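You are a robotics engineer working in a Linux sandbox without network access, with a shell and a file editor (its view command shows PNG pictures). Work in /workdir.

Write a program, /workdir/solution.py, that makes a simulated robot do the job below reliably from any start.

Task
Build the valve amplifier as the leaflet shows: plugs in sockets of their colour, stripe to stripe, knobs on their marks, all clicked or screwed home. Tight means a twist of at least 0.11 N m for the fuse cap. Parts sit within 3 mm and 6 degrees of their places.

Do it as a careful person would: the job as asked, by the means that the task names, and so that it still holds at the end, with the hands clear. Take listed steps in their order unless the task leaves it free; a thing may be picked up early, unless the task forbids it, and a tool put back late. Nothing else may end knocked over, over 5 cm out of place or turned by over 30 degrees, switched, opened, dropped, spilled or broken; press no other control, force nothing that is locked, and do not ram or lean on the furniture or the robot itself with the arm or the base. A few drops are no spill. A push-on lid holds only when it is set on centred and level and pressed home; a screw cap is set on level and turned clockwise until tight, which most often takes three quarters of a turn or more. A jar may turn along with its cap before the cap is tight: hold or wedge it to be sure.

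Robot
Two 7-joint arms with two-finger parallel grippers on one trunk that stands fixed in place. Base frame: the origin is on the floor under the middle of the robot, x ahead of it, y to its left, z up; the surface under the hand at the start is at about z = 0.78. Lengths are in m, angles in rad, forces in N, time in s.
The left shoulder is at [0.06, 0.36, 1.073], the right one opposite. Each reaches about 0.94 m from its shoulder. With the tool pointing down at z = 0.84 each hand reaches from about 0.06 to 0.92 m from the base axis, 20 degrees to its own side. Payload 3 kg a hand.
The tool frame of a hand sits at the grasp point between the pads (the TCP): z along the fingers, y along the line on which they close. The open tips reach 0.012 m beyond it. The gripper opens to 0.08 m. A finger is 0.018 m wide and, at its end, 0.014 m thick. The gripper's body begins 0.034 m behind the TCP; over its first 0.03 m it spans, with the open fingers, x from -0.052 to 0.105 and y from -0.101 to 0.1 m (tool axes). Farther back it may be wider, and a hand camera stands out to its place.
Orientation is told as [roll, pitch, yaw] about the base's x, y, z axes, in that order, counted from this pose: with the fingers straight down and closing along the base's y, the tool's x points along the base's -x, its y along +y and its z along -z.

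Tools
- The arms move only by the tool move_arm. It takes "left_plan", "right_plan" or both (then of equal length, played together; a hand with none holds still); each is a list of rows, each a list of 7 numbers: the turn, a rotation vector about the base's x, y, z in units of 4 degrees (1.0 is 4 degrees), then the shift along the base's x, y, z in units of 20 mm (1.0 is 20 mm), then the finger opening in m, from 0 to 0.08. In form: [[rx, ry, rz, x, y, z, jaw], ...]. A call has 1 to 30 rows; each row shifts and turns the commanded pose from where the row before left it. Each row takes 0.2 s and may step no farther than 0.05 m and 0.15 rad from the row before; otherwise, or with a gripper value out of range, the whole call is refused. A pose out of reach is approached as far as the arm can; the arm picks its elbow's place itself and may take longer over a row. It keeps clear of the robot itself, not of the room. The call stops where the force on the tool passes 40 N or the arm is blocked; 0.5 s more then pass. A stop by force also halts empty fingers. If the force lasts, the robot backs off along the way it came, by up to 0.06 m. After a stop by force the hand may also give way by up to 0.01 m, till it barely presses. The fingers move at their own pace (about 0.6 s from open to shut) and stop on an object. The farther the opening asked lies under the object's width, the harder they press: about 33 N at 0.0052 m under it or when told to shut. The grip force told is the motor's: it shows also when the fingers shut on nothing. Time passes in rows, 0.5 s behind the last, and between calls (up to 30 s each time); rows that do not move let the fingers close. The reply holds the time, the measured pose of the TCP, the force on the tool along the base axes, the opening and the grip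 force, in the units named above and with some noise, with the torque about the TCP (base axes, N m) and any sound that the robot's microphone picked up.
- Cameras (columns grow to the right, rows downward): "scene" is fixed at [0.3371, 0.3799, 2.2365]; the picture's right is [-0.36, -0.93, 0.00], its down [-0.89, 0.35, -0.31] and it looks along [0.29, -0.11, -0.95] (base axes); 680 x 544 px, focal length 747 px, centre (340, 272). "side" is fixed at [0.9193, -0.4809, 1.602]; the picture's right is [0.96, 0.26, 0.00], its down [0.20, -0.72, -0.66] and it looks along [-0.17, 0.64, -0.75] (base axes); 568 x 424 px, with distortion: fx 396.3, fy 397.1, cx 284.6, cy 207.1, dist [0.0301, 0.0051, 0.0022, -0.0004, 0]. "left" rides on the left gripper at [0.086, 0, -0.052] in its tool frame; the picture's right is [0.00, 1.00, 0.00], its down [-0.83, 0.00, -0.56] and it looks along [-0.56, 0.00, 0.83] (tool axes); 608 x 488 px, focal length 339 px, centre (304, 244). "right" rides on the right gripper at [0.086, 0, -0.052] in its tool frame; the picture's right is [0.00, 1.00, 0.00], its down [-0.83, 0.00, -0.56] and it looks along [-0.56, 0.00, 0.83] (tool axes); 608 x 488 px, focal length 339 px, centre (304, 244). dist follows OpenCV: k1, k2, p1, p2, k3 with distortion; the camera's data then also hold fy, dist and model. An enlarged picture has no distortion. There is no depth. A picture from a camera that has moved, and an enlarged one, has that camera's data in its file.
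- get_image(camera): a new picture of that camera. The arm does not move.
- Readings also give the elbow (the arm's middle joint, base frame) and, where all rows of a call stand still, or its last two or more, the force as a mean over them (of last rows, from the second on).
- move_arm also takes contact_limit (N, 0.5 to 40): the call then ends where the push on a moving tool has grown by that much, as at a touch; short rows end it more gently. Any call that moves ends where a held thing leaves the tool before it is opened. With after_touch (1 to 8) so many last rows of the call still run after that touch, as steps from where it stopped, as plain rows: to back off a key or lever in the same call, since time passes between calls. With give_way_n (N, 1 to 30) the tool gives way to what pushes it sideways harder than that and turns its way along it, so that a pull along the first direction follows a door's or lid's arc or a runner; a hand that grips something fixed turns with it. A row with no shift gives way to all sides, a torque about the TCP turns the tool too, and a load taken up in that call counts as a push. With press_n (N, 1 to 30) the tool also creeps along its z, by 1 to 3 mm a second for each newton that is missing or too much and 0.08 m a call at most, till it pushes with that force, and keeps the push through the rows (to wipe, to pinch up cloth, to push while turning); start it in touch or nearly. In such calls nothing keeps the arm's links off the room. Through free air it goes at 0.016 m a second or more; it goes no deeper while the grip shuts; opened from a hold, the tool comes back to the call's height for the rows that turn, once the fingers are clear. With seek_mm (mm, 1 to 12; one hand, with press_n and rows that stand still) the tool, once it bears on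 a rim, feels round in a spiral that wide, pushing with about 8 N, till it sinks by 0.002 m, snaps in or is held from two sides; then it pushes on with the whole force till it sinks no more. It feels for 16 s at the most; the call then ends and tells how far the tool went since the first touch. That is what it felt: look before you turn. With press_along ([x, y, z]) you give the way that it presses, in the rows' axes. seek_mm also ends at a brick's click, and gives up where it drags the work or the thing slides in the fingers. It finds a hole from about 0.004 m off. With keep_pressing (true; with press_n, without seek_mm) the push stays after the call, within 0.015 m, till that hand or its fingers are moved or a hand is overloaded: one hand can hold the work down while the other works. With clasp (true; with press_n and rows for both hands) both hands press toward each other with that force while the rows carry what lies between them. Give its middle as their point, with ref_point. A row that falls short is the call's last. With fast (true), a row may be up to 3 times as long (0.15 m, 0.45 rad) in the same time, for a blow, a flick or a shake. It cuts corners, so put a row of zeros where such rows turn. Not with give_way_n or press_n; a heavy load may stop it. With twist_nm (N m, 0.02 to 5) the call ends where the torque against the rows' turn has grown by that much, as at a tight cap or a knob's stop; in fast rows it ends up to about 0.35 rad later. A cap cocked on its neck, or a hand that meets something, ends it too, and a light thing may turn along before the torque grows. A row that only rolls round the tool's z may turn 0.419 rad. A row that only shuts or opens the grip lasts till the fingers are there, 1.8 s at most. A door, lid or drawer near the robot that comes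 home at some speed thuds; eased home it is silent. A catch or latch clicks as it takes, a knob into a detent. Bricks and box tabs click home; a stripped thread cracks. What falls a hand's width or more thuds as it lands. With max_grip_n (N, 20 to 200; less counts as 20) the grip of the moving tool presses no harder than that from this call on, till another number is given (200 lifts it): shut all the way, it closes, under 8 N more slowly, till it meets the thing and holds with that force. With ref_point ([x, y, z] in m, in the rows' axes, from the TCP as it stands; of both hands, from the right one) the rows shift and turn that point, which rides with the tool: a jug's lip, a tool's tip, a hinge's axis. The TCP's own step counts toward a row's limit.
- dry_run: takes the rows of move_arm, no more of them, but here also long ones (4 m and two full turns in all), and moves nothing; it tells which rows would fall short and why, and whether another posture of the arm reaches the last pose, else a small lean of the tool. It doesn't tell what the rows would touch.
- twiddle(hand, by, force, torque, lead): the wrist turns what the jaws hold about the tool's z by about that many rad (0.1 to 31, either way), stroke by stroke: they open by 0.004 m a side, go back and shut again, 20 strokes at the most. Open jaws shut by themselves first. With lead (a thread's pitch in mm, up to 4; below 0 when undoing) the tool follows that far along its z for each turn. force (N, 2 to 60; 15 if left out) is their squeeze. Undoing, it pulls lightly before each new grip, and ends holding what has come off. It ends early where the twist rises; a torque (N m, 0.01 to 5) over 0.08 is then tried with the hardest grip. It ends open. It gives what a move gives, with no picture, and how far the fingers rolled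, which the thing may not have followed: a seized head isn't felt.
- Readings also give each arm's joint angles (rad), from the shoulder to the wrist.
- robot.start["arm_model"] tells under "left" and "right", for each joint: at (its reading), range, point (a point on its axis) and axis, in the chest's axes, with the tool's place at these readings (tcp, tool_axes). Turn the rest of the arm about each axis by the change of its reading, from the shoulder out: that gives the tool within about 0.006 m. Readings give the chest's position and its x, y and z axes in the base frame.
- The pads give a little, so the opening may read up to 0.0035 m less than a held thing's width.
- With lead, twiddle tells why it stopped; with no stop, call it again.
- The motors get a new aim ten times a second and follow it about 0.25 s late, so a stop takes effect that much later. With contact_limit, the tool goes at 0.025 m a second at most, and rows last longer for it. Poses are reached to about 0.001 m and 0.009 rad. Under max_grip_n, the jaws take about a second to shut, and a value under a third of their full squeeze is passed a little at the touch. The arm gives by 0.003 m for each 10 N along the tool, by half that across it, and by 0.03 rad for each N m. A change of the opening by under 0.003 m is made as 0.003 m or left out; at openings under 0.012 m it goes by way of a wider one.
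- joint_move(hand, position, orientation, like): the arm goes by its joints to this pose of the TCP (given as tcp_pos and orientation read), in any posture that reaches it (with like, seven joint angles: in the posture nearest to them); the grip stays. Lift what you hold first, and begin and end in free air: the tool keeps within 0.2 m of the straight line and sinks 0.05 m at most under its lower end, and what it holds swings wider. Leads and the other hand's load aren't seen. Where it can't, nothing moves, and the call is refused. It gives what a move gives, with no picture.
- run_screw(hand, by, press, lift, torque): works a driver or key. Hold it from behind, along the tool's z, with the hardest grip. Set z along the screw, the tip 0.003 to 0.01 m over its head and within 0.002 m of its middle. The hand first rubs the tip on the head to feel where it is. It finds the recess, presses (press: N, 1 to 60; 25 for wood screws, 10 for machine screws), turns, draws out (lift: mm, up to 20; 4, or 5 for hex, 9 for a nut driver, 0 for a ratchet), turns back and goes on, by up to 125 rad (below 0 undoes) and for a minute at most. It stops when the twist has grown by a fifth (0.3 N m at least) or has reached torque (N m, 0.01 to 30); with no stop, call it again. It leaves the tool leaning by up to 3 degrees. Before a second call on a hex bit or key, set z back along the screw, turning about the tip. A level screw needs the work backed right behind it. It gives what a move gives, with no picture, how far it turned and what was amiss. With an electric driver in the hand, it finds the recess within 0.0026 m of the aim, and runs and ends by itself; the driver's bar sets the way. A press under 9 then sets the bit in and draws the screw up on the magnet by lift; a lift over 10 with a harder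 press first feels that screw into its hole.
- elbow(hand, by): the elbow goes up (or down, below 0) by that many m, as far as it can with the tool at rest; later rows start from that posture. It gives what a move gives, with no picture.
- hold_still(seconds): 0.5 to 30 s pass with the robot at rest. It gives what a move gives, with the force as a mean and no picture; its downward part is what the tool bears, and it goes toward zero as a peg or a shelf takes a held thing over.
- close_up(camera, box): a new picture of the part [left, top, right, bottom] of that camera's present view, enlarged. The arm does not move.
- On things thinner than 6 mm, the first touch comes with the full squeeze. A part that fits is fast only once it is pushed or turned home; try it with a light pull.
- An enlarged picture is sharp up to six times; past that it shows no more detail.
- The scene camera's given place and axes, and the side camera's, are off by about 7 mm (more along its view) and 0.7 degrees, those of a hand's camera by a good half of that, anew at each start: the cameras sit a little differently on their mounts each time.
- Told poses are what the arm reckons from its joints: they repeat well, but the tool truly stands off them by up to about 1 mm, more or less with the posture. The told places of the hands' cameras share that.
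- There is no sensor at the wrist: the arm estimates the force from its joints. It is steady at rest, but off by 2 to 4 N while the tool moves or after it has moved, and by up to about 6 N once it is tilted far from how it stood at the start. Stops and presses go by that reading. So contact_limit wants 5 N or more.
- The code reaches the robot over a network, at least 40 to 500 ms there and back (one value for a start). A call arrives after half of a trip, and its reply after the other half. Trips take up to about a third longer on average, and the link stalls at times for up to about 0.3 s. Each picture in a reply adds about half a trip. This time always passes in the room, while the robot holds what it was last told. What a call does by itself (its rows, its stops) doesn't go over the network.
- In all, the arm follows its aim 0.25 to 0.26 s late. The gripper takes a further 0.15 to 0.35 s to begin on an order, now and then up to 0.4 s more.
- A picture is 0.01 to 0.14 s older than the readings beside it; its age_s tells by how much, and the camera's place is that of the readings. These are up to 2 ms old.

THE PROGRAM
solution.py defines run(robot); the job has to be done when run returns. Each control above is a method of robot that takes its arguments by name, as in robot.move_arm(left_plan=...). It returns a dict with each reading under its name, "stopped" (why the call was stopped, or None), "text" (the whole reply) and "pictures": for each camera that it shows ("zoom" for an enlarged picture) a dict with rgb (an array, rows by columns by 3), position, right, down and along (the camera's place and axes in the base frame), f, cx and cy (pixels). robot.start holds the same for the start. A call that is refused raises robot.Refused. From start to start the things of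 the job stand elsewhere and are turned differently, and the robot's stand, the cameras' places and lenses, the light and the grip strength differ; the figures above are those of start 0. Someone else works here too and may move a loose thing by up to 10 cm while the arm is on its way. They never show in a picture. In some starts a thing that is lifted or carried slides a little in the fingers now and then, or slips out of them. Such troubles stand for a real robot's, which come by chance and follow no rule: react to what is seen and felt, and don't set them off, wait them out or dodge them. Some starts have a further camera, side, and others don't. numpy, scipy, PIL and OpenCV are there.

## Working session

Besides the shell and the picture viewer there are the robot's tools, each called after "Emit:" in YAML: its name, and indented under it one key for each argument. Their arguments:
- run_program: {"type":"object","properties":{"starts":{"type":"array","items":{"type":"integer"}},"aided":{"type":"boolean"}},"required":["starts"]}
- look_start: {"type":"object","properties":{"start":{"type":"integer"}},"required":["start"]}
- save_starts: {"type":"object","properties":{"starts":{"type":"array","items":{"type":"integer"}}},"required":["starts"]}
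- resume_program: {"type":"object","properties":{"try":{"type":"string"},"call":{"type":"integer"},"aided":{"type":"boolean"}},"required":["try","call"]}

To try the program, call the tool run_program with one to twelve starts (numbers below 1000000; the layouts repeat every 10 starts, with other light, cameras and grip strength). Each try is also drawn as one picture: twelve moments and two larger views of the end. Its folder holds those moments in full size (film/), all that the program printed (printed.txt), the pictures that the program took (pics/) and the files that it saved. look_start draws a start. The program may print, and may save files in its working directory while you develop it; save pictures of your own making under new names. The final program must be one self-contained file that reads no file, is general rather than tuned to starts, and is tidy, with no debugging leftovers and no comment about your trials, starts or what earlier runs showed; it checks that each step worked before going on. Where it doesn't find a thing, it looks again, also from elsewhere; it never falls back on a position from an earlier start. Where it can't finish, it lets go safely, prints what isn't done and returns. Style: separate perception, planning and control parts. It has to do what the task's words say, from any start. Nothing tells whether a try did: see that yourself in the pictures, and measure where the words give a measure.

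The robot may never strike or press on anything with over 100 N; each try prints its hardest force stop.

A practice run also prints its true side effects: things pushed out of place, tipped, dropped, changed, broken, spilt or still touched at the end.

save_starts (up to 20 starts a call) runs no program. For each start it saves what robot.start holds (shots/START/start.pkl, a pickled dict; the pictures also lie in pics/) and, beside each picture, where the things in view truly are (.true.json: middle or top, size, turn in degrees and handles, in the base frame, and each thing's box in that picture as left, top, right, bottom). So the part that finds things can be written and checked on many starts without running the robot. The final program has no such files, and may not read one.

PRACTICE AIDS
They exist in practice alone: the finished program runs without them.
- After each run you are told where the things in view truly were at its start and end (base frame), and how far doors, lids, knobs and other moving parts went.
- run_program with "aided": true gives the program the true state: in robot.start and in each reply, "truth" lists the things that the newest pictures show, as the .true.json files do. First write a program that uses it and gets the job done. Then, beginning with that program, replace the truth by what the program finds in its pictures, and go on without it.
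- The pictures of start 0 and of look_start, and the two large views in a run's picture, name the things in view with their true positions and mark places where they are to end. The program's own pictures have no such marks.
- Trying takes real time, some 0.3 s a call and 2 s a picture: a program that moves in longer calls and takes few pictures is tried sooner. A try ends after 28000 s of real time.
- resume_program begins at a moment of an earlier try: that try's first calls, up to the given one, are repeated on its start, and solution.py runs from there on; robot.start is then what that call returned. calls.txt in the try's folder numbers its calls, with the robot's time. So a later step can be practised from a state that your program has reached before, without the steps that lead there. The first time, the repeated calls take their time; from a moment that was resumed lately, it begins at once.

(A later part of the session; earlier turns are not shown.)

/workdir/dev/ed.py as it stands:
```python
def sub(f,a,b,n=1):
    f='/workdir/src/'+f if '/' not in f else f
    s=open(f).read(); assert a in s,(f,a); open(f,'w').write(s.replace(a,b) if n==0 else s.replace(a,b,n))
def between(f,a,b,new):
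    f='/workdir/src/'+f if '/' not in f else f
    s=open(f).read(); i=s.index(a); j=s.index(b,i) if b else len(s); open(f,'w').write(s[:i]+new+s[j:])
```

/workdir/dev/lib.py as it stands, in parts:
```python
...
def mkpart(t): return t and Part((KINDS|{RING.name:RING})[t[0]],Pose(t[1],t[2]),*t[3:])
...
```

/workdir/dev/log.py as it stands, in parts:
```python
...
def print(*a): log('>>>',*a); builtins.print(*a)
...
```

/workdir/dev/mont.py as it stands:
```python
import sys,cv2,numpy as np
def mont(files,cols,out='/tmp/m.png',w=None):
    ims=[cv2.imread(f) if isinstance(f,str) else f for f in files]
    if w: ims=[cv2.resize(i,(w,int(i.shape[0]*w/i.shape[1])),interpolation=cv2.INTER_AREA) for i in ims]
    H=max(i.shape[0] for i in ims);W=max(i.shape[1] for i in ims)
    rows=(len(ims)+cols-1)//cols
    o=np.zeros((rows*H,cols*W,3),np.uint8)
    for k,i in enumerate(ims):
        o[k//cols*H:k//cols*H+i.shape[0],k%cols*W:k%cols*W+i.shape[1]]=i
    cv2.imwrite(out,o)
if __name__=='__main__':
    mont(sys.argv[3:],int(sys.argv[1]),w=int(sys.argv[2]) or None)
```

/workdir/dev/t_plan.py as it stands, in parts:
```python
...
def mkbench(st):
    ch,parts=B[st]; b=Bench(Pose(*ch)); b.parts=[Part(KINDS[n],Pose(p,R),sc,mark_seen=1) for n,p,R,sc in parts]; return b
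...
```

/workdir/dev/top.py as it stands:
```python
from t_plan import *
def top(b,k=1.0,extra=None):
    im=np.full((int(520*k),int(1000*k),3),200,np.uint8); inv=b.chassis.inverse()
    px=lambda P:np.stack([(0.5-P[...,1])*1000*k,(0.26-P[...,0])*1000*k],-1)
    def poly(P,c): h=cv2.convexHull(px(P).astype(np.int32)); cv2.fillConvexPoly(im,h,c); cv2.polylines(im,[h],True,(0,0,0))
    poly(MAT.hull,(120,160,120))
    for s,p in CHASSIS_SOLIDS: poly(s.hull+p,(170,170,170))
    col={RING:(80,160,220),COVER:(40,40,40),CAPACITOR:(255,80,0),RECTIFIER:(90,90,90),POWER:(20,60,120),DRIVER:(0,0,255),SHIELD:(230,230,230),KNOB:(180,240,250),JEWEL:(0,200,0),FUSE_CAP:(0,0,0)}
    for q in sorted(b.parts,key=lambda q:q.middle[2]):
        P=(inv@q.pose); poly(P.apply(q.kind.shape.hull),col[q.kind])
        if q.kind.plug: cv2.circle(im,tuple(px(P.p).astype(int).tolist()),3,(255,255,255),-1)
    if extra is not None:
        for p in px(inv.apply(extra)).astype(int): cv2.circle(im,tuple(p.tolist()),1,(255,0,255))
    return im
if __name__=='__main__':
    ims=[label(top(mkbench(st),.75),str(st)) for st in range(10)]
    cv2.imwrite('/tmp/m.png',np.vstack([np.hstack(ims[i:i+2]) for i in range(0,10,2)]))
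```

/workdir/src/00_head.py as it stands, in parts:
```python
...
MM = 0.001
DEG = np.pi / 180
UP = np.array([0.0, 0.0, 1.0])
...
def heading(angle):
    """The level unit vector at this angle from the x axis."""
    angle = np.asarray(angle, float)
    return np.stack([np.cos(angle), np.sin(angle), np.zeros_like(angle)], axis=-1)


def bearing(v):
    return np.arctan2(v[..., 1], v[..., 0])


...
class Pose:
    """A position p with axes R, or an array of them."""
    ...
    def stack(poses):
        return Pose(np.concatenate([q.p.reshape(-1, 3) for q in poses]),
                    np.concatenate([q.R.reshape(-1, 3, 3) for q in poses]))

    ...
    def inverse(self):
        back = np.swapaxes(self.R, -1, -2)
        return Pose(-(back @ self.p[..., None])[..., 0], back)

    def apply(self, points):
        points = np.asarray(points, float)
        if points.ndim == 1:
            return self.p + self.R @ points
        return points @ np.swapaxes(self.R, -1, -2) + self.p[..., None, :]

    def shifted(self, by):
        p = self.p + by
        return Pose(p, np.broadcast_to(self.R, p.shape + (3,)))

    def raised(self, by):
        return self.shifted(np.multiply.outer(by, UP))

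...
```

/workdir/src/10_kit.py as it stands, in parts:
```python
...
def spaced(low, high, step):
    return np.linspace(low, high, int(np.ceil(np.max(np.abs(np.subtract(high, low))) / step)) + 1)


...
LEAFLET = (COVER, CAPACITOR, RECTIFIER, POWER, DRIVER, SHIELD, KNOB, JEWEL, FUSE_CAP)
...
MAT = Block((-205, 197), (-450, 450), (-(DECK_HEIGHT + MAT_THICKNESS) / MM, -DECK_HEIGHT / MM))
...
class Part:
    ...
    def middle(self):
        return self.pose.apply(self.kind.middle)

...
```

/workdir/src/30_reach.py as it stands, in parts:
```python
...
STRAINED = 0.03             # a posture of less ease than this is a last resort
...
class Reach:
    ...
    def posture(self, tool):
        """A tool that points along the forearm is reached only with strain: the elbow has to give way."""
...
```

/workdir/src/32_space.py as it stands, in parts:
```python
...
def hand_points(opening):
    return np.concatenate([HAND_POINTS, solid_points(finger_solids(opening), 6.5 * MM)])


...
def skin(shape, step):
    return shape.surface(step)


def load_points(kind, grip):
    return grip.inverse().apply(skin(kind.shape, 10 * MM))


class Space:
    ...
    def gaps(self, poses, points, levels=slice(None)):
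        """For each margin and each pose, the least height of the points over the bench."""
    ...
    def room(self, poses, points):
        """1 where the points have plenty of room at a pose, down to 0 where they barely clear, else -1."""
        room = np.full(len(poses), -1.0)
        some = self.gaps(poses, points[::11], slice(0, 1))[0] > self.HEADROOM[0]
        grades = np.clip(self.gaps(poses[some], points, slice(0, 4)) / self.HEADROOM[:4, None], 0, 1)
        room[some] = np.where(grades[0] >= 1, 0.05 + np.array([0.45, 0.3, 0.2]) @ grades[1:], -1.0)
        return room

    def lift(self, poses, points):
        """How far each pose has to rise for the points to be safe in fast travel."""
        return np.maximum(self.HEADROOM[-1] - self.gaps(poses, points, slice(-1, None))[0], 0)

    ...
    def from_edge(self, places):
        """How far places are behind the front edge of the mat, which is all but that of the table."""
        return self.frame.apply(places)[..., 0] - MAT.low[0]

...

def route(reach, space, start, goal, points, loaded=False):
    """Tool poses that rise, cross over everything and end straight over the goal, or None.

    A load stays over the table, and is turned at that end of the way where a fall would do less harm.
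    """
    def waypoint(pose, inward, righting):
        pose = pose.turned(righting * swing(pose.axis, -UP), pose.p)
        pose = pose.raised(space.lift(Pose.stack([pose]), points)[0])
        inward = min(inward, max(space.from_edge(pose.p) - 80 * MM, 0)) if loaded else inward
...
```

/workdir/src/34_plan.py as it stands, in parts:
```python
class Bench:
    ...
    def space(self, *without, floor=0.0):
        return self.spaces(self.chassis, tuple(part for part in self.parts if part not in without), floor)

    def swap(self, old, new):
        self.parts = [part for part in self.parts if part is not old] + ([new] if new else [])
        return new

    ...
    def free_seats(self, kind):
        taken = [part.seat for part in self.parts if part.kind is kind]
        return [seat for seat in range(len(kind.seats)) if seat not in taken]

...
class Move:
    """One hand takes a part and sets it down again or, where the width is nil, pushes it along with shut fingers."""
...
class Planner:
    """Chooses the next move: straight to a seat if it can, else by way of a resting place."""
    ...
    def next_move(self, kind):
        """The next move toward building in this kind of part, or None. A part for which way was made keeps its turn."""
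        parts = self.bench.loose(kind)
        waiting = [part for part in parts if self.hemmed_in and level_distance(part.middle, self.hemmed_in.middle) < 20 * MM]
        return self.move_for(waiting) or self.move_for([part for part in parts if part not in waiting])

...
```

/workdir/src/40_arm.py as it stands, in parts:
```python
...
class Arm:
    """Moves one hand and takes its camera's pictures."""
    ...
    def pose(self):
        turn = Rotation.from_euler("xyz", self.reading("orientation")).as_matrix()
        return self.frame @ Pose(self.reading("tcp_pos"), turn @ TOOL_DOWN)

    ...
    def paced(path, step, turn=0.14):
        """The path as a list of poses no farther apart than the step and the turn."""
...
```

```bash
cd /workdir && awk '/== step transformer/{f=1} f' runs/027_start47/log.txt | cut -c1-210 | head -90
```

```text
 577   520 c241 == step transformer cover [] MB 586
 580   520 c241 plan 3s capacitor can [0.59  0.375 0.802] left -> ring tilt 21/70 cost 3.4 grip [ 6.  0. 30.]
 593   537 c247 examine #28 2 OK from s0.62 capacitor can [0.59  0.375 0.803] s0.73 M 1.00 ERR [ 0.5 -0.6 -0.5] lean 90/90
 596   537 c247 plan 3s capacitor can [0.59  0.375 0.803] left -> ring tilt 20/70 cost 3.3 grip [ 6.  0. 30.]
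 600   542 c249   confirm #29 True d1.1/0.0 s0.63 M capacitor can ERR [ 0.5 -0.6 -0.5] lean 90/90
 604   548 c252   lower False [ 0.2 -0.5 -0.5] [-0.1  0.  -0.2] [-0.2  0.3 -1.3] 0.049
 606   549 c253   taken 0.03 0.031 35.6
 609   551 c254    ! move_arm heard: thud stopped in row 6 (left hand): the held thing left the tool; the commanded pose is now the measured one
 609   551 c254 >>> Setback: the left arm was stopped on its way.
 690   618 c299 search #30 20 70 20s
 717   654 c307 examine #31 3 OK from s0.23 capacitor can [ 0.963 -0.668  0.773] s0.26 
 717   654 c307 search #32 20 0 0s
 717   654 c307 surveyed: missing [] rings 9
 718   654 c307 plan 2s capacitor can [0.768 0.3   0.805] left -> mat tilt 29/30 cost 5.5 grip [3. 0. 2.]
 729   669 c312 examine #33 2 OK from s0.54 capacitor can [0.769 0.301 0.802] s0.78 M 1.00 ERR [ 0.1 -0.2 -0.6] lean 90/90
 731   669 c312 plan 2s capacitor can [0.769 0.301 0.802] left -> mat tilt 20/20 cost 5.8 grip [6. 0. 2.]
 737   676 c314   confirm #34 True d0.7/0.0 s0.65 M capacitor can ERR [ 0.1 -0.2 -0.6] lean 90/90
 743   685 c317   lower False [ 0.3  0.1 -0.5] [ 0.1 -0.1  0.1] [-0.2 -1.8 -0.8] 0.0358
 744   687 c318   taken 0.0297 0.031 36.0
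 747   688 c319    ! move_arm stopped in row 6 (left hand): the held thing left the tool; the commanded pose is now the measured one
 747   688 c319 >>> Setback: the left arm was stopped on its way.
 829   760 c367 search #35 20 73 22s
 844   785 c371 examine #36 2 OK from s0.45 driver valve [0.759 0.573 0.794] s0.53 ERR [ 0.9 -0.3 -0.9] lean 92/92
 844   785 c371 search #37 20 0 0s
 844   785 c371 surveyed: missing [] rings 9
 846   785 c371 plan 2s capacitor can [0.76  0.321 0.803] left -> mat tilt 20/20 cost 6.0 grip [ 3. -0. 27.]
 863   805 c381 examine #38 5 OK from s0.59 capacitor can [0.761 0.321 0.803] s0.76 M 1.00 ERR [-0.1  0.  -0.8] lean 91/90
 865   805 c381 plan 2s capacitor can [0.761 0.321 0.803] left -> mat tilt 19/20 cost 5.7 grip [ 3. -0. 27.]
 868   808 c383   confirm #39 True d0.3/0.0 s0.62 M capacitor can ERR [-0.1  0.  -0.8] lean 91/90
 873   817 c386   lower False [-0.1 -0.6  0.3] [-0.   0.3 -0. ] [-0.5  0.3 -1. ] 0.049
 875   819 c387   taken 0.03 0.031 35.8
 884   825 c389   held #40 s0.65/0.66 d [-0.1 -0.2 -0.7] [-0.6  0.   0.1]  ERR [-0.7 -0.6 -0.6] lean 89/89 prior ERR [-0.7 -0.4 -0.2] lean 90/89
 888   829 c391   lower True [ 0.2  0.3 -0.3] [-0.1  0.1  0. ] [-0.8 -1.2  1.2] 0.03
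 906   850 c400 examine #41 2 OK from s0.00 capacitor can [ 0.634 -0.249  0.803] s0.73 ERR [-0.3 -0.  -0.7] lean 90/90
 907   850 c400 plan 0s capacitor can [ 0.634 -0.249  0.803] right -> ring tilt 30/60 cost 3.5 grip [ 3.  0. 62.]
 919   862 c408 examine #42 4 OK from s0.73 capacitor can [ 0.634 -0.249  0.803] s0.77 M 1.00 ERR [-0.2  0.3 -0.6] lean 90/90
 919   862 c408 plan 0s capacitor can [ 0.634 -0.249  0.803] right -> ring tilt 30/60 cost 3.5 grip [ 3.  0. 62.]
 922   865 c410   confirm #43 True d0.1/-0.0 s0.58 M capacitor can ERR [-0.2  0.3 -0.6] lean 90/90
 927   871 c413   lower False [ 0.5  0.  -0.3] [ 0.2 -0.2  0.1] [-0.6 -0.5 -0.8] 0.049
 929   872 c414   taken 0.03 0.031 36.2
 941   880 c417   held #44 s0.00/0.00 d [-0.1 -0.2 -0.5] [ 0.1 -0.1 -0. ]  ERR [-0.  -0.5 -0.9] lean 0/1 yaw -79.8 prior ERR [ 0.1 -0.2 -0.5] lean 0/1 yaw -79.8
 947   884 c419   lower True [ 0.6  0.1 -1.5] [-0.1  0.2 -0.2] [ 1.   0.7 -2.4] 0.03
 952   888 c422 plan 0s capacitor can [0.652 0.285 0.83 ] left -> 1 tilt 20/20 cost 0.8 grip [-1.  0. 69.]
 966   905 c428 examine #45 2 OK from s0.00 capacitor can [0.652 0.285 0.831] s0.64 M 1.00 ERR [-0.5 -0.3 -0.2] lean 0/0 yaw -0.4
 968   905 c428 plan 2s capacitor can [0.652 0.285 0.831] left -> 1 tilt 20/20 cost 1.2 grip [-2.  1. 66.]
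 972   910 c430   confirm #46 True d0.5/-0.2 s0.51 M capacitor can ERR [-0.5 -0.3 -0.2] lean 0/0 yaw -0.4
 974   913 c433   lower False [ 0.3 -0.2  0.4] [ 0.2 -0.2 -0.1] [ 0.7 -0.3 -0.2] 0.049
 976   915 c434   taken 0.03 0.031 36.4
 978   917 c435    ! move_arm stopped in row 5 (left hand): the held thing left the tool; the commanded pose is now the measured one
 978   917 c435 >>> Setback: the left arm was stopped on its way.
1061   990 c482 search #47 20 71 23s
1077  1013 c486 examine #48 2 OK from s0.43 driver valve [0.759 0.572 0.794] s0.54 ERR [ 1.  -0.5 -0.8] lean 92/92
1077  1013 c486 search #49 20 0 0s
1077  1013 c486 surveyed: missing [] rings 9
1080  1013 c486 plan 3s capacitor can [0.651 0.284 0.83 ] left -> 1 tilt 31/30 cost 1.6 grip [-1.  1. 63.]
1092  1027 c494 examine #50 4 OK from s0.58 capacitor can [0.65  0.284 0.831] s0.64 M 1.00 ERR [-0.6 -0.6 -0.2] lean 0/0 yaw 0.0
1094  1027 c494 plan 2s capacitor can [0.65  0.284 0.831] left -> 1 tilt 20/20 cost 1.3 grip [-1.  1. 63.]
1099  1032 c496   confirm #51 True d0.7/0.1 s0.48 M capacitor can ERR [-0.6 -0.6 -0.2] lean 0/0 yaw 0.0
1101  1036 c499   lower False [ 0.1 -0.2 -0.2] [-0.2  0.1 -0.1] [ 0.3 -0.6 -0.8] 0.049
1103  1038 c500   taken 0.0308 0.031 35.9
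1108  1041 c502   held #52 s0.63/0.63 d [ 0.2 -0.8 -0.7] [-0.8 -0.2  0.4] M ERR [ 0.5 -0.7 -1. ] lean 1/0 yaw -0.5 prior ERR [ 0.4 -0.3 -0.3] lean 0/0 yaw -0.9
1117  1047 c505   lower True [-0.1 -0.9  0.5] [ 0.2 -0.3 -0.2] [-0.4  0.1  0.8] 0.0305
1121  1050 c507    ! move_arm heard: snap 
1121  1050 c507   push True h-0.7 [-0.4  0.  17.4]
1127  1054 c511   SEATED #53 True d0.2/-0.4 s0.58 M capacitor can ERR [-0.2 -0.1 -0.2] lean 0/0 yaw -1.0
1139  1054 c511 plan 12s None
1139  1054 c511 >>> Setback: no way was found to take a capacitor can.
1223  1138 c557 search #54 20 70 17s
1242  1167 c563 examine #55 2 OK from s0.44 capacitor can [ 0.966 -0.667  0.77 ] s0.45 
1242  1167 c563 search #56 20 0 0s
1242  1167 c563 surveyed: missing [] rings 9
1253  1167 c563 plan 11s None
1253  1167 c563 >>> Setback: no way was found to take a capacitor can.
1328  1247 c607 search #57 20 66 15s
1350  1282 c615 examine #58 3 REJECT from s0.37 capacitor can [ 0.88  -0.598  0.788] s0.18 M 0.97 
1359  1294 c622 examine #59 3 REJECT from s0.25 capacitor can [ 0.863 -0.646  0.785] s0.09 M 0.85 
1365  1305 c627 examine #60 2 REJECT from s0.18 capacitor can [ 0.863 -0.613  0.787] s0.15 
1366  1305 c627 search #61 20 0 1s
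1366  1305 c627 surveyed: missing ['capacitor can'] rings 9
1366  1305 c627 >>> Setback: a capacitor can has not been found.
1430  1372 c670 search #62 20 67 15s
1444  1397 c674 examine #63 2 OK from s0.44 driver valve [0.759 0.573 0.794] s0.55 ERR [ 1.1 -0.1 -0.9] lean 92/92
1465  1426 c685 examine #64 3 REJECT from s0.31 capacitor can [ 0.861 -0.625  0.789] s0.17 
1466  1426 c685 search #65 20 0 1s
1466  1426 c685 surveyed: missing ['capacitor can'] rings 9
1466  1426 c685 >>> Setback: a capacitor can has not been found.
1538  1495 c729 search #66 20 69 15s
1559  1527 c736 examine #67 3 OK from s0.38 capacitor can [ 0.963 -0.666  0.773] s0.39 
1559  1527 c736 search #68 20 0 0s
1559  1527 c736 surveyed: missing [] rings 9
```

```bash
cd /workdir/dev && cat slips.py; python - <<'E'
from lib import *
T=[]
with open('/workdir/runs/027_start47/trace.pkl','rb') as h:
    while True:
        try: T.append(pickle.load(h))
        except EOFError: break
for c in (254,319,435):
    n,k,o=T[c]; print(T[c-1][2]['left_tcp_pos'],o['left_tcp_pos'],o['left_orientation']); print(np.array(k['left_plan'])[:8,:6].round(2))
E
python slips.py '02[2-7]*' 2>&1 | tail -30 | cut -c1-170
```

```text
from lib import *
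for f in sorted(glob.glob('/workdir/runs/%s/trace.pkl'%sys.argv[1])):
    T=list(stream(f)); grips=0
    for i,(n,k,o) in enumerate(T):
        h='left' if 'left_plan' in k else 'right'
        if n=='move_arm' and len(k[h+'_plan'])==1 and k[h+'_plan'][0][6]==0 and T[i-1][2].get(h+'_grasp_force',99)<5: grips+=1
        if 'left the tool' in (o.get('stopped') or ''):
            print(f[-21:-10],i,'grip',grips,len(k[h+'_plan']),[l[:18] for l in o['text'].splitlines() if 'stopped' in l],T[i-1][2].get(h+'_tcp_pos'),o[h+'_tcp_pos'],T[i-1][2].get(h+'_width'),o[h+'_width'],[(round(T[j][2].get('time_s',0)-o['time_s'],1),l) for j in range(i,i+4) for l in T[j][2]['text'].splitlines() if 'heard' in l])
[0.5897, 0.3748, 0.8078] [0.6109, 0.3833, 0.8806] [-0.002, -0.353, -1.843]
[[ 0.    0.    0.    0.    0.    0.9 ]
 [-0.    0.   -0.    0.    0.    0.9 ]
 [ 0.    0.    0.    0.    0.    0.9 ]
 [-0.    0.   -0.    0.    0.    0.9 ]
 [-0.   -0.   -0.    0.    0.    0.  ]
 [-0.   -0.   -0.    1.83  0.73  0.  ]
 [ 0.    0.    0.01  1.83  0.73  0.  ]
 [ 0.    0.    0.    1.83  0.73  0.  ]]
[0.7693, 0.3289, 0.8077] [0.7694, 0.3287, 0.9141] [0.004, -0.344, -1.566]
[[ 0.  -0.  -0.   0.   0.   0.9]
 [-0.  -0.  -0.   0.   0.   0.9]
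 [ 0.  -0.  -0.   0.   0.   0.9]
 [ 0.  -0.  -0.   0.   0.   0.9]
 [-0.  -0.  -0.   0.   0.   0.9]
 [ 0.  -0.  -0.   0.   0.   0.9]
 [ 0.  -0.  -0.   0.   0.   0.9]
 [-0.   0.   0.   0.   0.   0. ]]
[0.6513, 0.286, 0.8665] [0.6831, 0.2569, 0.9063] [0.014, -0.345, -0.868]
[[-0.    0.    0.    0.    0.    0.79]
 [-0.    0.    0.    0.    0.    0.79]
 [ 0.    0.   -0.    0.    0.    0.  ]
 [ 0.14 -0.1   0.2   1.36 -1.22  0.  ]
 [ 0.06 -0.04  0.15  0.71 -0.63  1.19]
 [ 0.08 -0.05  0.33  1.19 -1.06  0.64]
 [ 0.04 -0.03  0.54  1.36 -1.22  0.  ]
 [-0.01  0.01  0.64  1.23 -1.1   0.4 ]]
022_start31 773 grip 27 28 ['stopped in row 8 ('] [0.5496, 0.451, 0.8063] [0.4828, 0.4381, 0.8499] 0.0265 0.0 [(0.0, 'heard: crash')]
022_start31 1076 grip 29 25 ['stopped in row 6 ('] [0.7329, -0.1097, 0.837] [0.7239, -0.0888, 0.8702] 0.0381 0.0 []
022_start31 1323 grip 33 16 ['stopped in row 6 ('] [0.6227, -0.3033, 0.8135] [0.6348, -0.1705, 0.8535] 0.0194 0.0 []
025_start41 205 grip 6 30 ['stopped in row 5 ('] [0.7494, 0.5262, 0.8649] [0.7495, 0.5263, 0.8949] 0.0308 0.0 []
025_start41 621 grip 17 30 ['stopped in row 4 ('] [0.5756, 0.1354, 0.811] [0.5757, 0.1356, 0.8739] 0.028 0.0 []
025_start43 226 grip 3 30 ['stopped in row 5 ('] [0.8187, 0.2459, 0.8387] [0.8187, 0.2468, 0.9106] 0.0575 0.0053 []
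025_start43 437 grip 10 15 ['stopped in row 5 ('] [0.7519, 0.2851, 0.8885] [0.7521, 0.2853, 0.9486] 0.031 0.0 []
025_start43 740 grip 19 30 ['stopped in row 5 ('] [0.7519, 0.4257, 0.8815] [0.7522, 0.4253, 0.9195] 0.0288 0.0 []
025_start43 935 grip 24 18 ['stopped in row 8 ('] [0.8334, 0.5612, 0.803] [0.8294, 0.4911, 0.8288] 0.0283 0.0125 []
025_start45 143 grip 3 9 ['stopped in row 7 ('] [0.8797, 0.1002, 0.8385] [0.879, 0.0993, 0.9363] 0.0549 0.0448 []
025_start45 228 grip 5 16 ['stopped in row 13 '] [0.5737, -0.064, 0.8319] [0.7516, 0.0788, 0.9439] 0.054 0.0 []
025_start45 753 grip 18 30 ['stopped in row 4 ('] [0.7518, 0.235, 0.8877] [0.7518, 0.2354, 0.9187] 0.028 0.0 []
025_start48 202 grip 4 29 ['stopped in row 18 '] [0.8314, -0.11, 0.8318] [0.6825, -0.1117, 0.9025] 0.0581 0.0 []
025_start48 591 grip 14 29 ['stopped in row 12 '] [0.9027, 0.4494, 0.8144] [0.7763, 0.2763, 0.9516] 0.0293 0.0 []
025_start48 867 grip 22 22 ['stopped in row 10 '] [0.7463, 0.5247, 0.8882] [0.7459, 0.5127, 0.9626] 0.0308 0.0 []
027_start47 254 grip 6 30 ['stopped in row 6 ('] [0.5897, 0.3748, 0.8078] [0.6109, 0.3833, 0.8806] 0.03 0.0 [(0.0, 'heard: thud')]
027_start47 319 grip 7 26 ['stopped in row 6 ('] [0.7693, 0.3289, 0.8077] [0.7694, 0.3287, 0.9141] 0.0297 0.0 []
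027_start47 435 grip 10 14 ['stopped in row 5 ('] [0.6513, 0.286, 0.8665] [0.6831, 0.2569, 0.9063] 0.03 0.0 []
```

```bash
cd /workdir/dev && cat > t_edge.py <<'E'
from top import *
def pk(q): return (q.kind.name,q.pose.p,q.pose.R,q.score,q.doubt,q.seat,q.mark_seen)
def moves(st):
    f='/tmp/moves%d.pkl'%st
    if os.path.exists(f): return pickle.load(open(f,'rb'))
    b=mkbench(st); P=Planner(b,reaches); out=[]
    for kind in LEAFLET:
        while b.free_seats(kind):
            m=P.next_move(kind)
            out.append(([pk(q) for q in b.parts if q is not m.part],pk(m.part),m.hand,(m.grip.p,m.grip.R),m.width,(m.goal.p,m.goal.R)))
            b.swap(m.part,replace(m.part,pose=m.goal,seat=m.seat))
    pickle.dump(out,open(f,'wb')); return out
def each(sts):
    for st in sts:
        for parts,part,hand,grip,width,goal in moves(st):
            b=mkbench(st); b.parts=[mkpart(t) for t in parts]
            yield st,b,Move(mkpart(part),hand,Pose(*grip),width,Pose(*goal),0)
if __name__=='__main__':
  for st,b,m in each(eval(sys.argv[1])):
    e=b.chassis.inverse().apply(m.part.middle)
    if e[0]>MAT.low[0]+.075: continue
    sp=b.space(); tool=m.part.pose@m.grip; pts=np.concatenate([hand_points(m.width),m.grip.inverse().apply(skin(m.part.kind.shape,4*MM))]); o=[]
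    for h in (6,20,38):
        best=(0,0)
        for a in range(-75,76,15):
            d=np.arange(0,.161,.004); path=tool.shifted(d[:,None]*heading(a*DEG)+h*MM*UP)
            ok=(sp.room(path,pts)>0)&(reaches[m.hand].posture(path).ease>0); n=np.argmin(np.append(ok,False))
            best=max(best,(round(d[max(n-1,0)]*np.cos(a*DEG)/MM),a))
        o.append(best)
    print(st,m.part.kind.name[:4],'edge %d y %d az %d'%(sp.from_edge(m.part.middle)/MM,e[1]/MM,bearing(m.part.pose.axis)/DEG if not m.part.standing else 999),'lift %d'%(sp.lift(Pose.stack([tool]),pts)[0]/MM),*o,flush=True)
E
ulimit -v 1700000; export OMP_NUM_THREADS=1; (timeout 560 python t_edge.py 'range(5)' > /tmp/r0.txt 2>&1 & timeout 560 python t_edge.py 'range(5,10)' > /tmp/r1.txt 2>&1; wait); cat /tmp/r0.txt /tmp/r1.txt
```

```text
0 capa edge 9 y 249 az -18 lift 32 (8, 75) (139, 30) (160, 0)
0 powe edge 32 y 142 az 122 lift 47 (0, 75) (28, 75) (41, 75)
0 powe edge 34 y 87 az -34 lift 65 (9, 75) (9, 75) (10, 75)
0 driv edge 28 y 402 az 30 lift 33 (52, 30) (110, -45) (110, -45)
0 valv edge 50 y -70 az 999 lift 28 (12, 15) (21, 30) (22, -75)
0 cont edge 54 y -269 az 999 lift 19 (70, 15) (97, 15) (93, 15)
1 tran edge 45 y -199 az 999 lift 67 (44, -60) (46, -60) (107, -30)
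1 capa edge 2 y 391 az 37 lift 29 (99, 45) (144, 0) (155, -15)
1 capa edge 60 y -234 az 0 lift 34 (18, 60) (77, 15) (77, 15)
1 powe edge 53 y 157 az -105 lift 64 (15, 15) (19, 75) (41, 75)
1 powe edge 62 y 38 az -107 lift 66 (0, 75) (0, 75) (3, 45)
1 driv edge 42 y 331 az -136 lift 33 (8, 45) (160, 0) (160, 0)
1 valv edge 20 y -370 az 999 lift 19 (121, 30) (121, 30) (121, 30)
2 tran edge 37 y -259 az 999 lift 19 (73, 30) (124, 0) (124, 0)
2 capa edge 42 y 179 az -161 lift 67 (23, 15) (62, 30) (73, 30)
2 powe edge 20 y 443 az 115 lift 35 (80, 60) (113, -45) (160, 0)
2 powe edge 57 y 281 az 166 lift 36 (0, 75) (160, 0) (160, 0)
2 driv edge 32 y 94 az 79 lift 31 (16, 0) (41, 75) (44, 60)
2 cont edge 59 y -184 az 999 lift 63 (24, -60) (30, -60) (79, -45)
2 pilo edge 14 y 9 az 999 lift 20 (48, -30) (55, -30) (59, 45)
2 fuse edge 6 y -83 az 999 lift 21 (54, -15) (62, 15) (80, -60)
3 capa edge 49 y -229 az 179 lift 26 (89, -15) (125, -30) (128, -30)
3 powe edge 11 y 406 az 19 lift 32 (80, 60) (113, 45) (160, 0)
3 powe edge 18 y 170 az -161 lift 21 (73, 30) (118, 30) (107, 30)
3 driv edge 37 y 296 az 102 lift 33 (7, -30) (160, 0) (160, 0)
3 pilo edge 24 y -143 az 999 lift 24 (64, -60) (64, -60) (88, -45)
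3 fuse edge 7 y -346 az 999 lift 27 (0, 75) (160, 0) (160, 0)
3 fuse edge 44 y -39 az 999 lift 25 (23, 45) (28, 30) (32, 75)
4 tran edge 49 y -234 az 999 lift 19 (28, 45) (62, 15) (62, 15)
4 powe edge 39 y 174 az 117 lift 60 (17, -30) (41, 75) (80, 60)
4 powe edge 8 y 116 az 85 lift 22 (57, 45) (80, 60) (80, 60)
4 driv edge 30 y 522 az 5 lift 20 (107, -30) (111, -30) (113, -45)
4 valv edge 21 y -405 az 999 lift 20 (155, 15) (160, 0) (160, 0)
4 cont edge 46 y -37 az 999 lift 20 (31, 75) (31, 75) (32, 75)
4 pilo edge 64 y -121 az 999 lift 65 (18, -75) (18, -75) (18, -75)
5 tran edge 43 y -118 az 999 lift 65 (19, 75) (19, 75) (19, 75)
5 tran edge 45 y 10 az 999 lift 65 (17, -75) (17, -75) (17, 75)
5 capa edge 72 y 244 az 999 lift 31 (0, 75) (87, -30) (94, -30)
5 powe edge 13 y 276 az -80 lift 27 (19, -15) (81, -15) (160, 0)
5 driv edge 46 y 118 az 13 lift 67 (7, 30) (7, 30) (8, 75)
5 driv edge 45 y 120 az -179 lift 65 (8, 75) (8, 75) (41, 75)
5 fuse edge 44 y -396 az 999 lift 27 (0, 75) (160, 0) (160, 0)
6 tran edge 62 y -319 az 999 lift 19 (29, 75) (107, 45) (107, 45)
6 capa edge 23 y 224 az 170 lift 34 (42, -30) (85, 15) (124, 0)
6 capa edge 72 y 245 az 999 lift 32 (0, 75) (160, 0) (160, 0)
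6 rect edge 72 y 385 az 999 lift 31 (0, 75) (160, 0) (160, 0)
6 powe edge 51 y -10 az -110 lift 64 (10, 60) (10, 60) (12, 75)
6 powe edge -4 y 543 az -148 lift 19 (155, 15) (155, 15) (160, 0)
6 driv edge 16 y 294 az 59 lift 33 (17, -45) (160, 0) (160, 0)
6 pilo edge 49 y -431 az 999 lift 20 (139, -30) (160, 0) (160, 0)
7 tran edge 45 y 115 az 999 lift 65 (19, -75) (19, -75) (19, 75)
7 tran edge 45 y -134 az 999 lift 67 (18, -60) (41, -75) (41, -75)
7 tran edge 55 y -290 az 999 lift 19 (28, 30) (100, 30) (107, 30)
7 capa edge 10 y 336 az 74 lift 70 (0, 75) (0, 75) (0, 75)
7 capa edge 55 y -290 az -90 lift 60 (39, -15) (160, 0) (160, 0)
7 capa edge 72 y 245 az 999 lift 31 (0, 75) (135, -15) (135, -15)
7 powe edge 59 y 444 az 98 lift 63 (85, 15) (160, 0) (160, 0)
7 powe edge 65 y 361 az -36 lift 32 (46, 15) (85, 45) (87, 30)
7 powe edge 62 y -39 az -108 lift 67 (0, 75) (0, 75) (2, 75)
7 driv edge 51 y 174 az -175 lift 70 (20, 60) (28, 60) (30, 60)
7 driv edge 72 y 245 az 999 lift 31 (0, 75) (155, 15) (155, 15)
7 valv edge 19 y -396 az 999 lift 20 (160, 0) (160, 0) (160, 0)
7 cont edge 45 y 25 az 999 lift 20 (28, 75) (28, 75) (33, 75)
7 fuse edge 45 y 25 az 999 lift 62 (24, -75) (26, 60) (32, 75)
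8 tran edge 59 y -249 az 999 lift 19 (48, -45) (104, 15) (104, 15)
8 powe edge 33 y 302 az -90 lift 47 (7, 30) (112, 0) (160, 0)
8 powe edge 23 y 383 az 51 lift 34 (27, 75) (139, 30) (139, 30)
8 driv edge 19 y 46 az 107 lift 20 (46, 60) (46, 60) (50, 60)
8 driv edge 41 y 526 az -138 lift 27 (160, 0) (160, 0) (160, 0)
8 valv edge 66 y -415 az 999 lift 20 (83, 30) (87, 30) (113, 45)
8 cont edge 6 y -134 az 999 lift 20 (85, -45) (96, -45) (113, -45)
9 powe edge 27 y 467 az 130 lift 38 (23, -45) (50, -60) (160, 0)
9 powe edge 11 y 218 az 112 lift 21 (48, -45) (100, 30) (104, 30)
9 driv edge 45 y 51 az -134 lift 61 (10, 75) (16, 75) (17, 75)
9 cont edge 29 y -292 az 999 lift 20 (160, 0) (160, 0) (160, 0)
9 fuse edge 50 y -100 az 999 lift 69 (41, -75) (41, -75) (41, -75)
```

```bash
cd /workdir && grep -hE "force|Setback|REJECT|REFUSED|Trace" runs/027_start4[0469]/log.txt | cut -c1-220 | head -20; grep -h "== step fuse" runs/027_start4[0469]/log.txt; awk '/== step valve shield/{f=1} f' runs/027_start49/log.txt | cut -c1-170 | head -24
```

```text
 856   799 c358    ! move_arm heard: snap stopped in row 1 (left hand): the force on the tool passed its limit at 40 N (the readings are from after the stop); the commanded pose is now the mea
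1592  1501 c691 examine #103 2 REJECT from s0.55 valve shield [0.583 0.122 0.816] s0.02 M 1.00 
1592  1501 c691 >>> Setback: a valve shield is not where it was.
 633   565 c305    ! move_arm heard: snap stopped in row 2 (left hand): the force on the tool passed its limit at 40 N (the readings are from after the stop); the commanded pose is now the mea
2892  2539 c1046 == step fuse cap [] MB 533
2298  1854 c904 == step fuse cap [] MB 524
2629  2080 c1077 == step fuse cap [] MB 557
2447  1965 c968 == step fuse cap [] MB 581
1443  1320 c737 == step valve shield [] MB 581
1456  1320 c737 plan 13s control knob [ 0.656 -0.012  0.797] left -> 0 tilt 50/50 cost 7.3 grip [-3.  0. 25.]
1470  1341 c741 examine #111 2 OK from s0.55 control knob [ 0.657 -0.012  0.797] s0.72 M 1.00 ERR [-0.   0.1  0.3] lean 0/0 yaw -0.2
1481  1341 c741 plan 12s control knob [ 0.557 -0.003  0.798] left -> 0 tilt 48/50 cost 7.4 grip [-3.  0. 25.]
1494  1357 c745 examine #112 2 OK from s0.53 control knob [ 0.557 -0.003  0.797] s0.55 M 1.00 
1505  1357 c745 plan 12s control knob [ 0.557 -0.003  0.797] left -> 0 tilt 50/50 cost 6.8 grip [-3.  0. 25.]
1517  1374 c747   confirm #113 True d0.1/0.2 s0.76 M control knob 
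1520  1379 c750   lower False [ 0.1 -0.7 -0.3] [-0.  -0.1 -0.1] [ 1.6  1.2 -2.1] 0.0421
1521  1381 c751   taken 0.0198 0.024 33.1
1551  1409 c758   held #114 s0.39/0.40 d [-0.2  0.  -0.3] [-0.1  0.2  0.1] M  prior 
1557  1414 c761    ! move_arm heard: snap 
1557  1414 c761   lower True [-0.1 -0.5 -1.1] [ 0.  -0.1  0.3] [-0.8  2.2 -3.1] 0.0198
1557  1414 c761   push True h-1.1 [-0.8  2.2 -3.1]
1564  1418 c765   SEATED #115 True d0.5/0.1 s0.73 M control knob 
1565  1418 c765 plan 1s control knob [ 0.657 -0.012  0.797] left -> 1 tilt 10/10 cost 1.2 grip [-1.  0. 23.]
1569  1424 c767   confirm #116 True d0.1/0.3 s0.69 M control knob ERR [-0.   0.1  0.3] lean 0/0 yaw -0.2
1572  1427 c769   lower False [ 0.2 -0.1  0. ] [ 0.   0.2 -0.2] [ 1.   1.8 -0.3] 0.0416
1573  1428 c770   taken 0.0198 0.024 32.9
1578  1432 c772   held #117 s0.67/0.66 d [-0.5  0.3  0.1] [-0.1 -0.2  0. ] M ERR [-0.8  0.3 -0. ] lean 0/0 yaw -0.1 prior ERR [-0.3  0.1 -0.1] lean 0/0 yaw -0.1
1587  1439 c775   lower True [ 0.4 -0.4  0.9] [-0.   0.1 -0.1] [-0.3  1.8 -0.6] 0.0198
1591  1440 c776    ! move_arm heard: snap 
1591  1440 c776   push True h-0.4 [-3.3  2.  13.7]
1598  1445 c780   SEATED #118 True d0.2/0.2 s0.69 M control knob ERR [-0.2  0.5  0.3] lean 0/0 yaw -0.0
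1601  1445 c780 plan 2s control knob [0.701 0.064 0.798] left -> mat tilt 3/0 cost 1.8 grip [ 0.  0. 22.]
```

```bash
cd /workdir/dev && python - <<'E'
from ed import *
f='32_space.py'
sub(f,'''def route(reach, space, start, goal, points, loaded=False):''','''def way_inward(reach, space, start, points):
    """Tool poses that take a load away from the table's edge, by the way on which it is least likely to be lost."""
    best, least = Pose.stack([start, start]), np.inf
    depth = 0.11 - space.from_edge(start.p)
    for turn in np.arange(-60, 61, 15) * DEG if depth > 30 * MM else ():
        path = start.shifted(spaced(0, heading(turn) * depth / np.cos(turn), 3 * MM))
        heights = np.maximum.accumulate(np.maximum(10 * MM - space.gaps(path, points, slice(2, 3))[0], 0))
        risk = np.mean(np.linspace(1, 0, len(path)) ** 2 * (heights + 15 * MM)) / np.cos(turn)
        if risk < least and reach.posture(path.raised(heights)).ease.min() > STRAINED:
            best, least = Pose.stack([start, path.raised(heights)]), risk
    return best


def route(reach, space, start, goal, points, loaded=False):''')
E
cat > t_in.py <<'E'
from t_edge import *
def risk(sp,m,rows):
    rows=Pose.stack(rows); c=(rows@m.grip.inverse()).apply(m.part.kind.middle); e=sp.from_edge(c); h=c[:,2]-m.part.middle[2]
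    return np.sum(np.exp(-e/(.015+.5*np.maximum(h,0))))
A=[]
for st,b,m in each(range(10)):
    e=b.chassis.inverse().apply(m.part.middle)
    if e[0]>MAT.low[0]+.075 or m.part.standing: continue
    sp=b.space(); tool=m.part.pose@m.grip; pts=np.concatenate([hand_points(m.width),load_points(m.part.kind,m.grip)]); R=reaches[m.hand]
    g=m.goal@m.grip; g=g.raised(sp.lift(Pose.stack([g]),pts)[0])
    def rows(a):
        path=route(R,sp,a,g,pts,True)
        return None if path is None else Arm.paced(Pose.stack([a,path[0]]),20*MM)+[path[0]]+Arm.paced(path,40*MM)
    w=way_inward(R,sp,tool,pts); r1=rows(w[-1]); r0=rows(tool)
    a,c=risk(sp,m,r0[:10]),r1 and risk(sp,m,(Arm.paced(w,20*MM)+r1)[:10])
    print(st,m.part.kind.name[:4],'edge %d/%d y %d'%(sp.from_edge(m.part.middle)/MM,sp.from_edge(tool.p)/MM,e[1]/MM),((w.p[[1,len(w)//2,-1]]-tool.p)/MM).round().astype(int).tolist(),'%.2f'%a,c and '%.2f'%c); A.append((a,c or a))
print(np.mean(A,axis=0))
E
ulimit -v 1700000; export OMP_NUM_THREADS=1; timeout 500 python t_in.py
```

```text
0 capa edge 9/40 y 249 [[0, 0, 20], [35, 0, 24], [69, 0, 41]] 2.92 2.23
0 powe edge 32/13 y 142 [[0, 0, 28], [47, 0, 55], [97, 0, 69]] 2.16 1.59
0 powe edge 34/45 y 87 [[0, 0, 10], [32, 0, 56], [65, 0, 58]] 3.37 2.08
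0 driv edge 28/23 y 402 [[0, 0, 11], [42, -24, 25], [86, -50, 30]] 2.08 0.76
1 capa edge 2/16 y 391 [[0, 0, 12], [47, 13, 22], [94, 25, 24]] 5.16 1.58
1 capa edge 60/52 y -234 [[0, 0, 10], [29, 0, 29], [57, 0, 29]] 1.59 0.56
1 powe edge 53/42 y 157 [[0, 0, 10], [33, 0, 58], [68, 0, 70]] 2.94 1.19
1 powe edge 62/47 y 38 [[0, 0, 46], [30, 0, 56], [62, 0, 93]] 1.65 1.36
1 driv edge 42/21 y 331 [[0, 0, 20], [44, 0, 23], [89, 0, 23]] 1.30 0.46
2 capa edge 42/9 y 179 [[0, 0, 11], [50, 13, 56], [100, 27, 56]] 3.82 1.07
2 powe edge 20/5 y 443 [[0, 0, 11], [51, 14, 14], [104, 28, 35]] 1.81 0.68
2 powe edge 57/20 y 281 [[0, 0, 23], [45, 0, 23], [90, 0, 23]] 0.52 0.24
2 driv edge 32/34 y 94 [[0, 0, 12], [38, 0, 45], [76, 0, 106]] 1.94 2.06
3 capa edge 49/17 y -229 [[0, 0, 10], [45, -26, 10], [92, -53, 26]] 2.37 0.24
3 powe edge 11/23 y 406 [[0, 0, 11], [42, 0, 33], [86, 0, 39]] 3.60 1.49
3 powe edge 18/-17 y 170 [[0, 0, 11], [62, 0, 59], [128, 0, 70]] 6.22 1.87
3 driv edge 37/28 y 296 [[0, 0, 11], [41, 0, 24], [81, 0, 24]] 0.95 0.43
4 powe edge 39/21 y 174 [[0, 0, 20], [44, 0, 62], [88, 0, 73]] 1.94 1.54
4 powe edge 8/10 y 116 [[0, 0, 12], [50, 0, 46], [100, 0, 84]] 3.32 2.10
4 driv edge 30/53 y 522 [[0, 0, 11], [27, 0, 11], [56, 0, 11]] 1.63 0.46
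5 powe edge 13/14 y 276 [[0, 0, 15], [48, 0, 29], [95, 0, 29]] 2.46 1.26
5 driv edge 46/58 y 118 [[0, 0, 11], [26, 0, 57], [51, 0, 125]] 3.53 2.45
5 driv edge 45/22 y 120 [[0, 0, 10], [44, 12, 60], [88, 23, 71]] 2.16 1.45
6 capa edge 23/-17 y 224 [[0, 0, 12], [62, -17, 40], [128, -34, 60]] 2.09 1.02
6 powe edge 51/37 y -10 [[0, 0, 11], [35, 0, 57], [72, 0, 88]] 2.09 1.39
6 powe edge -4/-34 y 543 [[0, 0, 9], [71, 0, 9], [144, 0, 32]] 3.12 1.43
6 driv edge 16/21 y 294 [[0, 0, 10], [44, 0, 25], [88, 0, 25]] 1.89 0.99
7 capa edge 10/10 y 336 [[0, 0, 57], [50, 0, 60], [100, 0, 60]] 4.60 3.60
7 capa edge 55/55 y -290 [[0, 0, 10], [26, 0, 13], [55, 0, 25]] 2.33 0.37
7 powe edge 59/54 y 444 [[0, 0, 12], [26, 0, 12], [56, 0, 13]] 1.41 0.21
7 powe edge 65/70 y 361 [[0, 0, 13], [20, 0, 13], [40, 0, 21]] 0.51 0.28
7 powe edge 62/48 y -39 [[0, 0, 47], [29, 0, 57], [61, 0, 66]] 1.87 1.14
7 driv edge 51/29 y 174 [[0, 0, 49], [39, 0, 62], [80, 0, 66]] 3.03 1.37
8 powe edge 33/32 y 302 [[0, 0, 19], [39, 0, 25], [77, 0, 25]] 1.80 0.79
8 powe edge 23/16 y 383 [[0, 0, 13], [47, 0, 26], [93, 0, 44]] 1.84 1.07
8 driv edge 19/10 y 46 [[0, 0, 11], [50, 0, 53], [99, 0, 107]] 2.56 1.44
8 driv edge 41/25 y 526 [[0, 0, 17], [41, 0, 17], [84, 0, 17]] 0.75 0.36
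9 powe edge 27/2 y 467 [[0, 0, 13], [54, 0, 43], [107, 0, 43]] 2.20 0.98
9 powe edge 11/-2 y 218 [[0, 0, 12], [56, 15, 38], [113, 30, 66]] 2.82 1.38
9 driv edge 45/25 y 51 [[0, 0, 10], [41, 0, 56], [84, 0, 114]] 3.39 1.65
[2.4438 1.2154]
```

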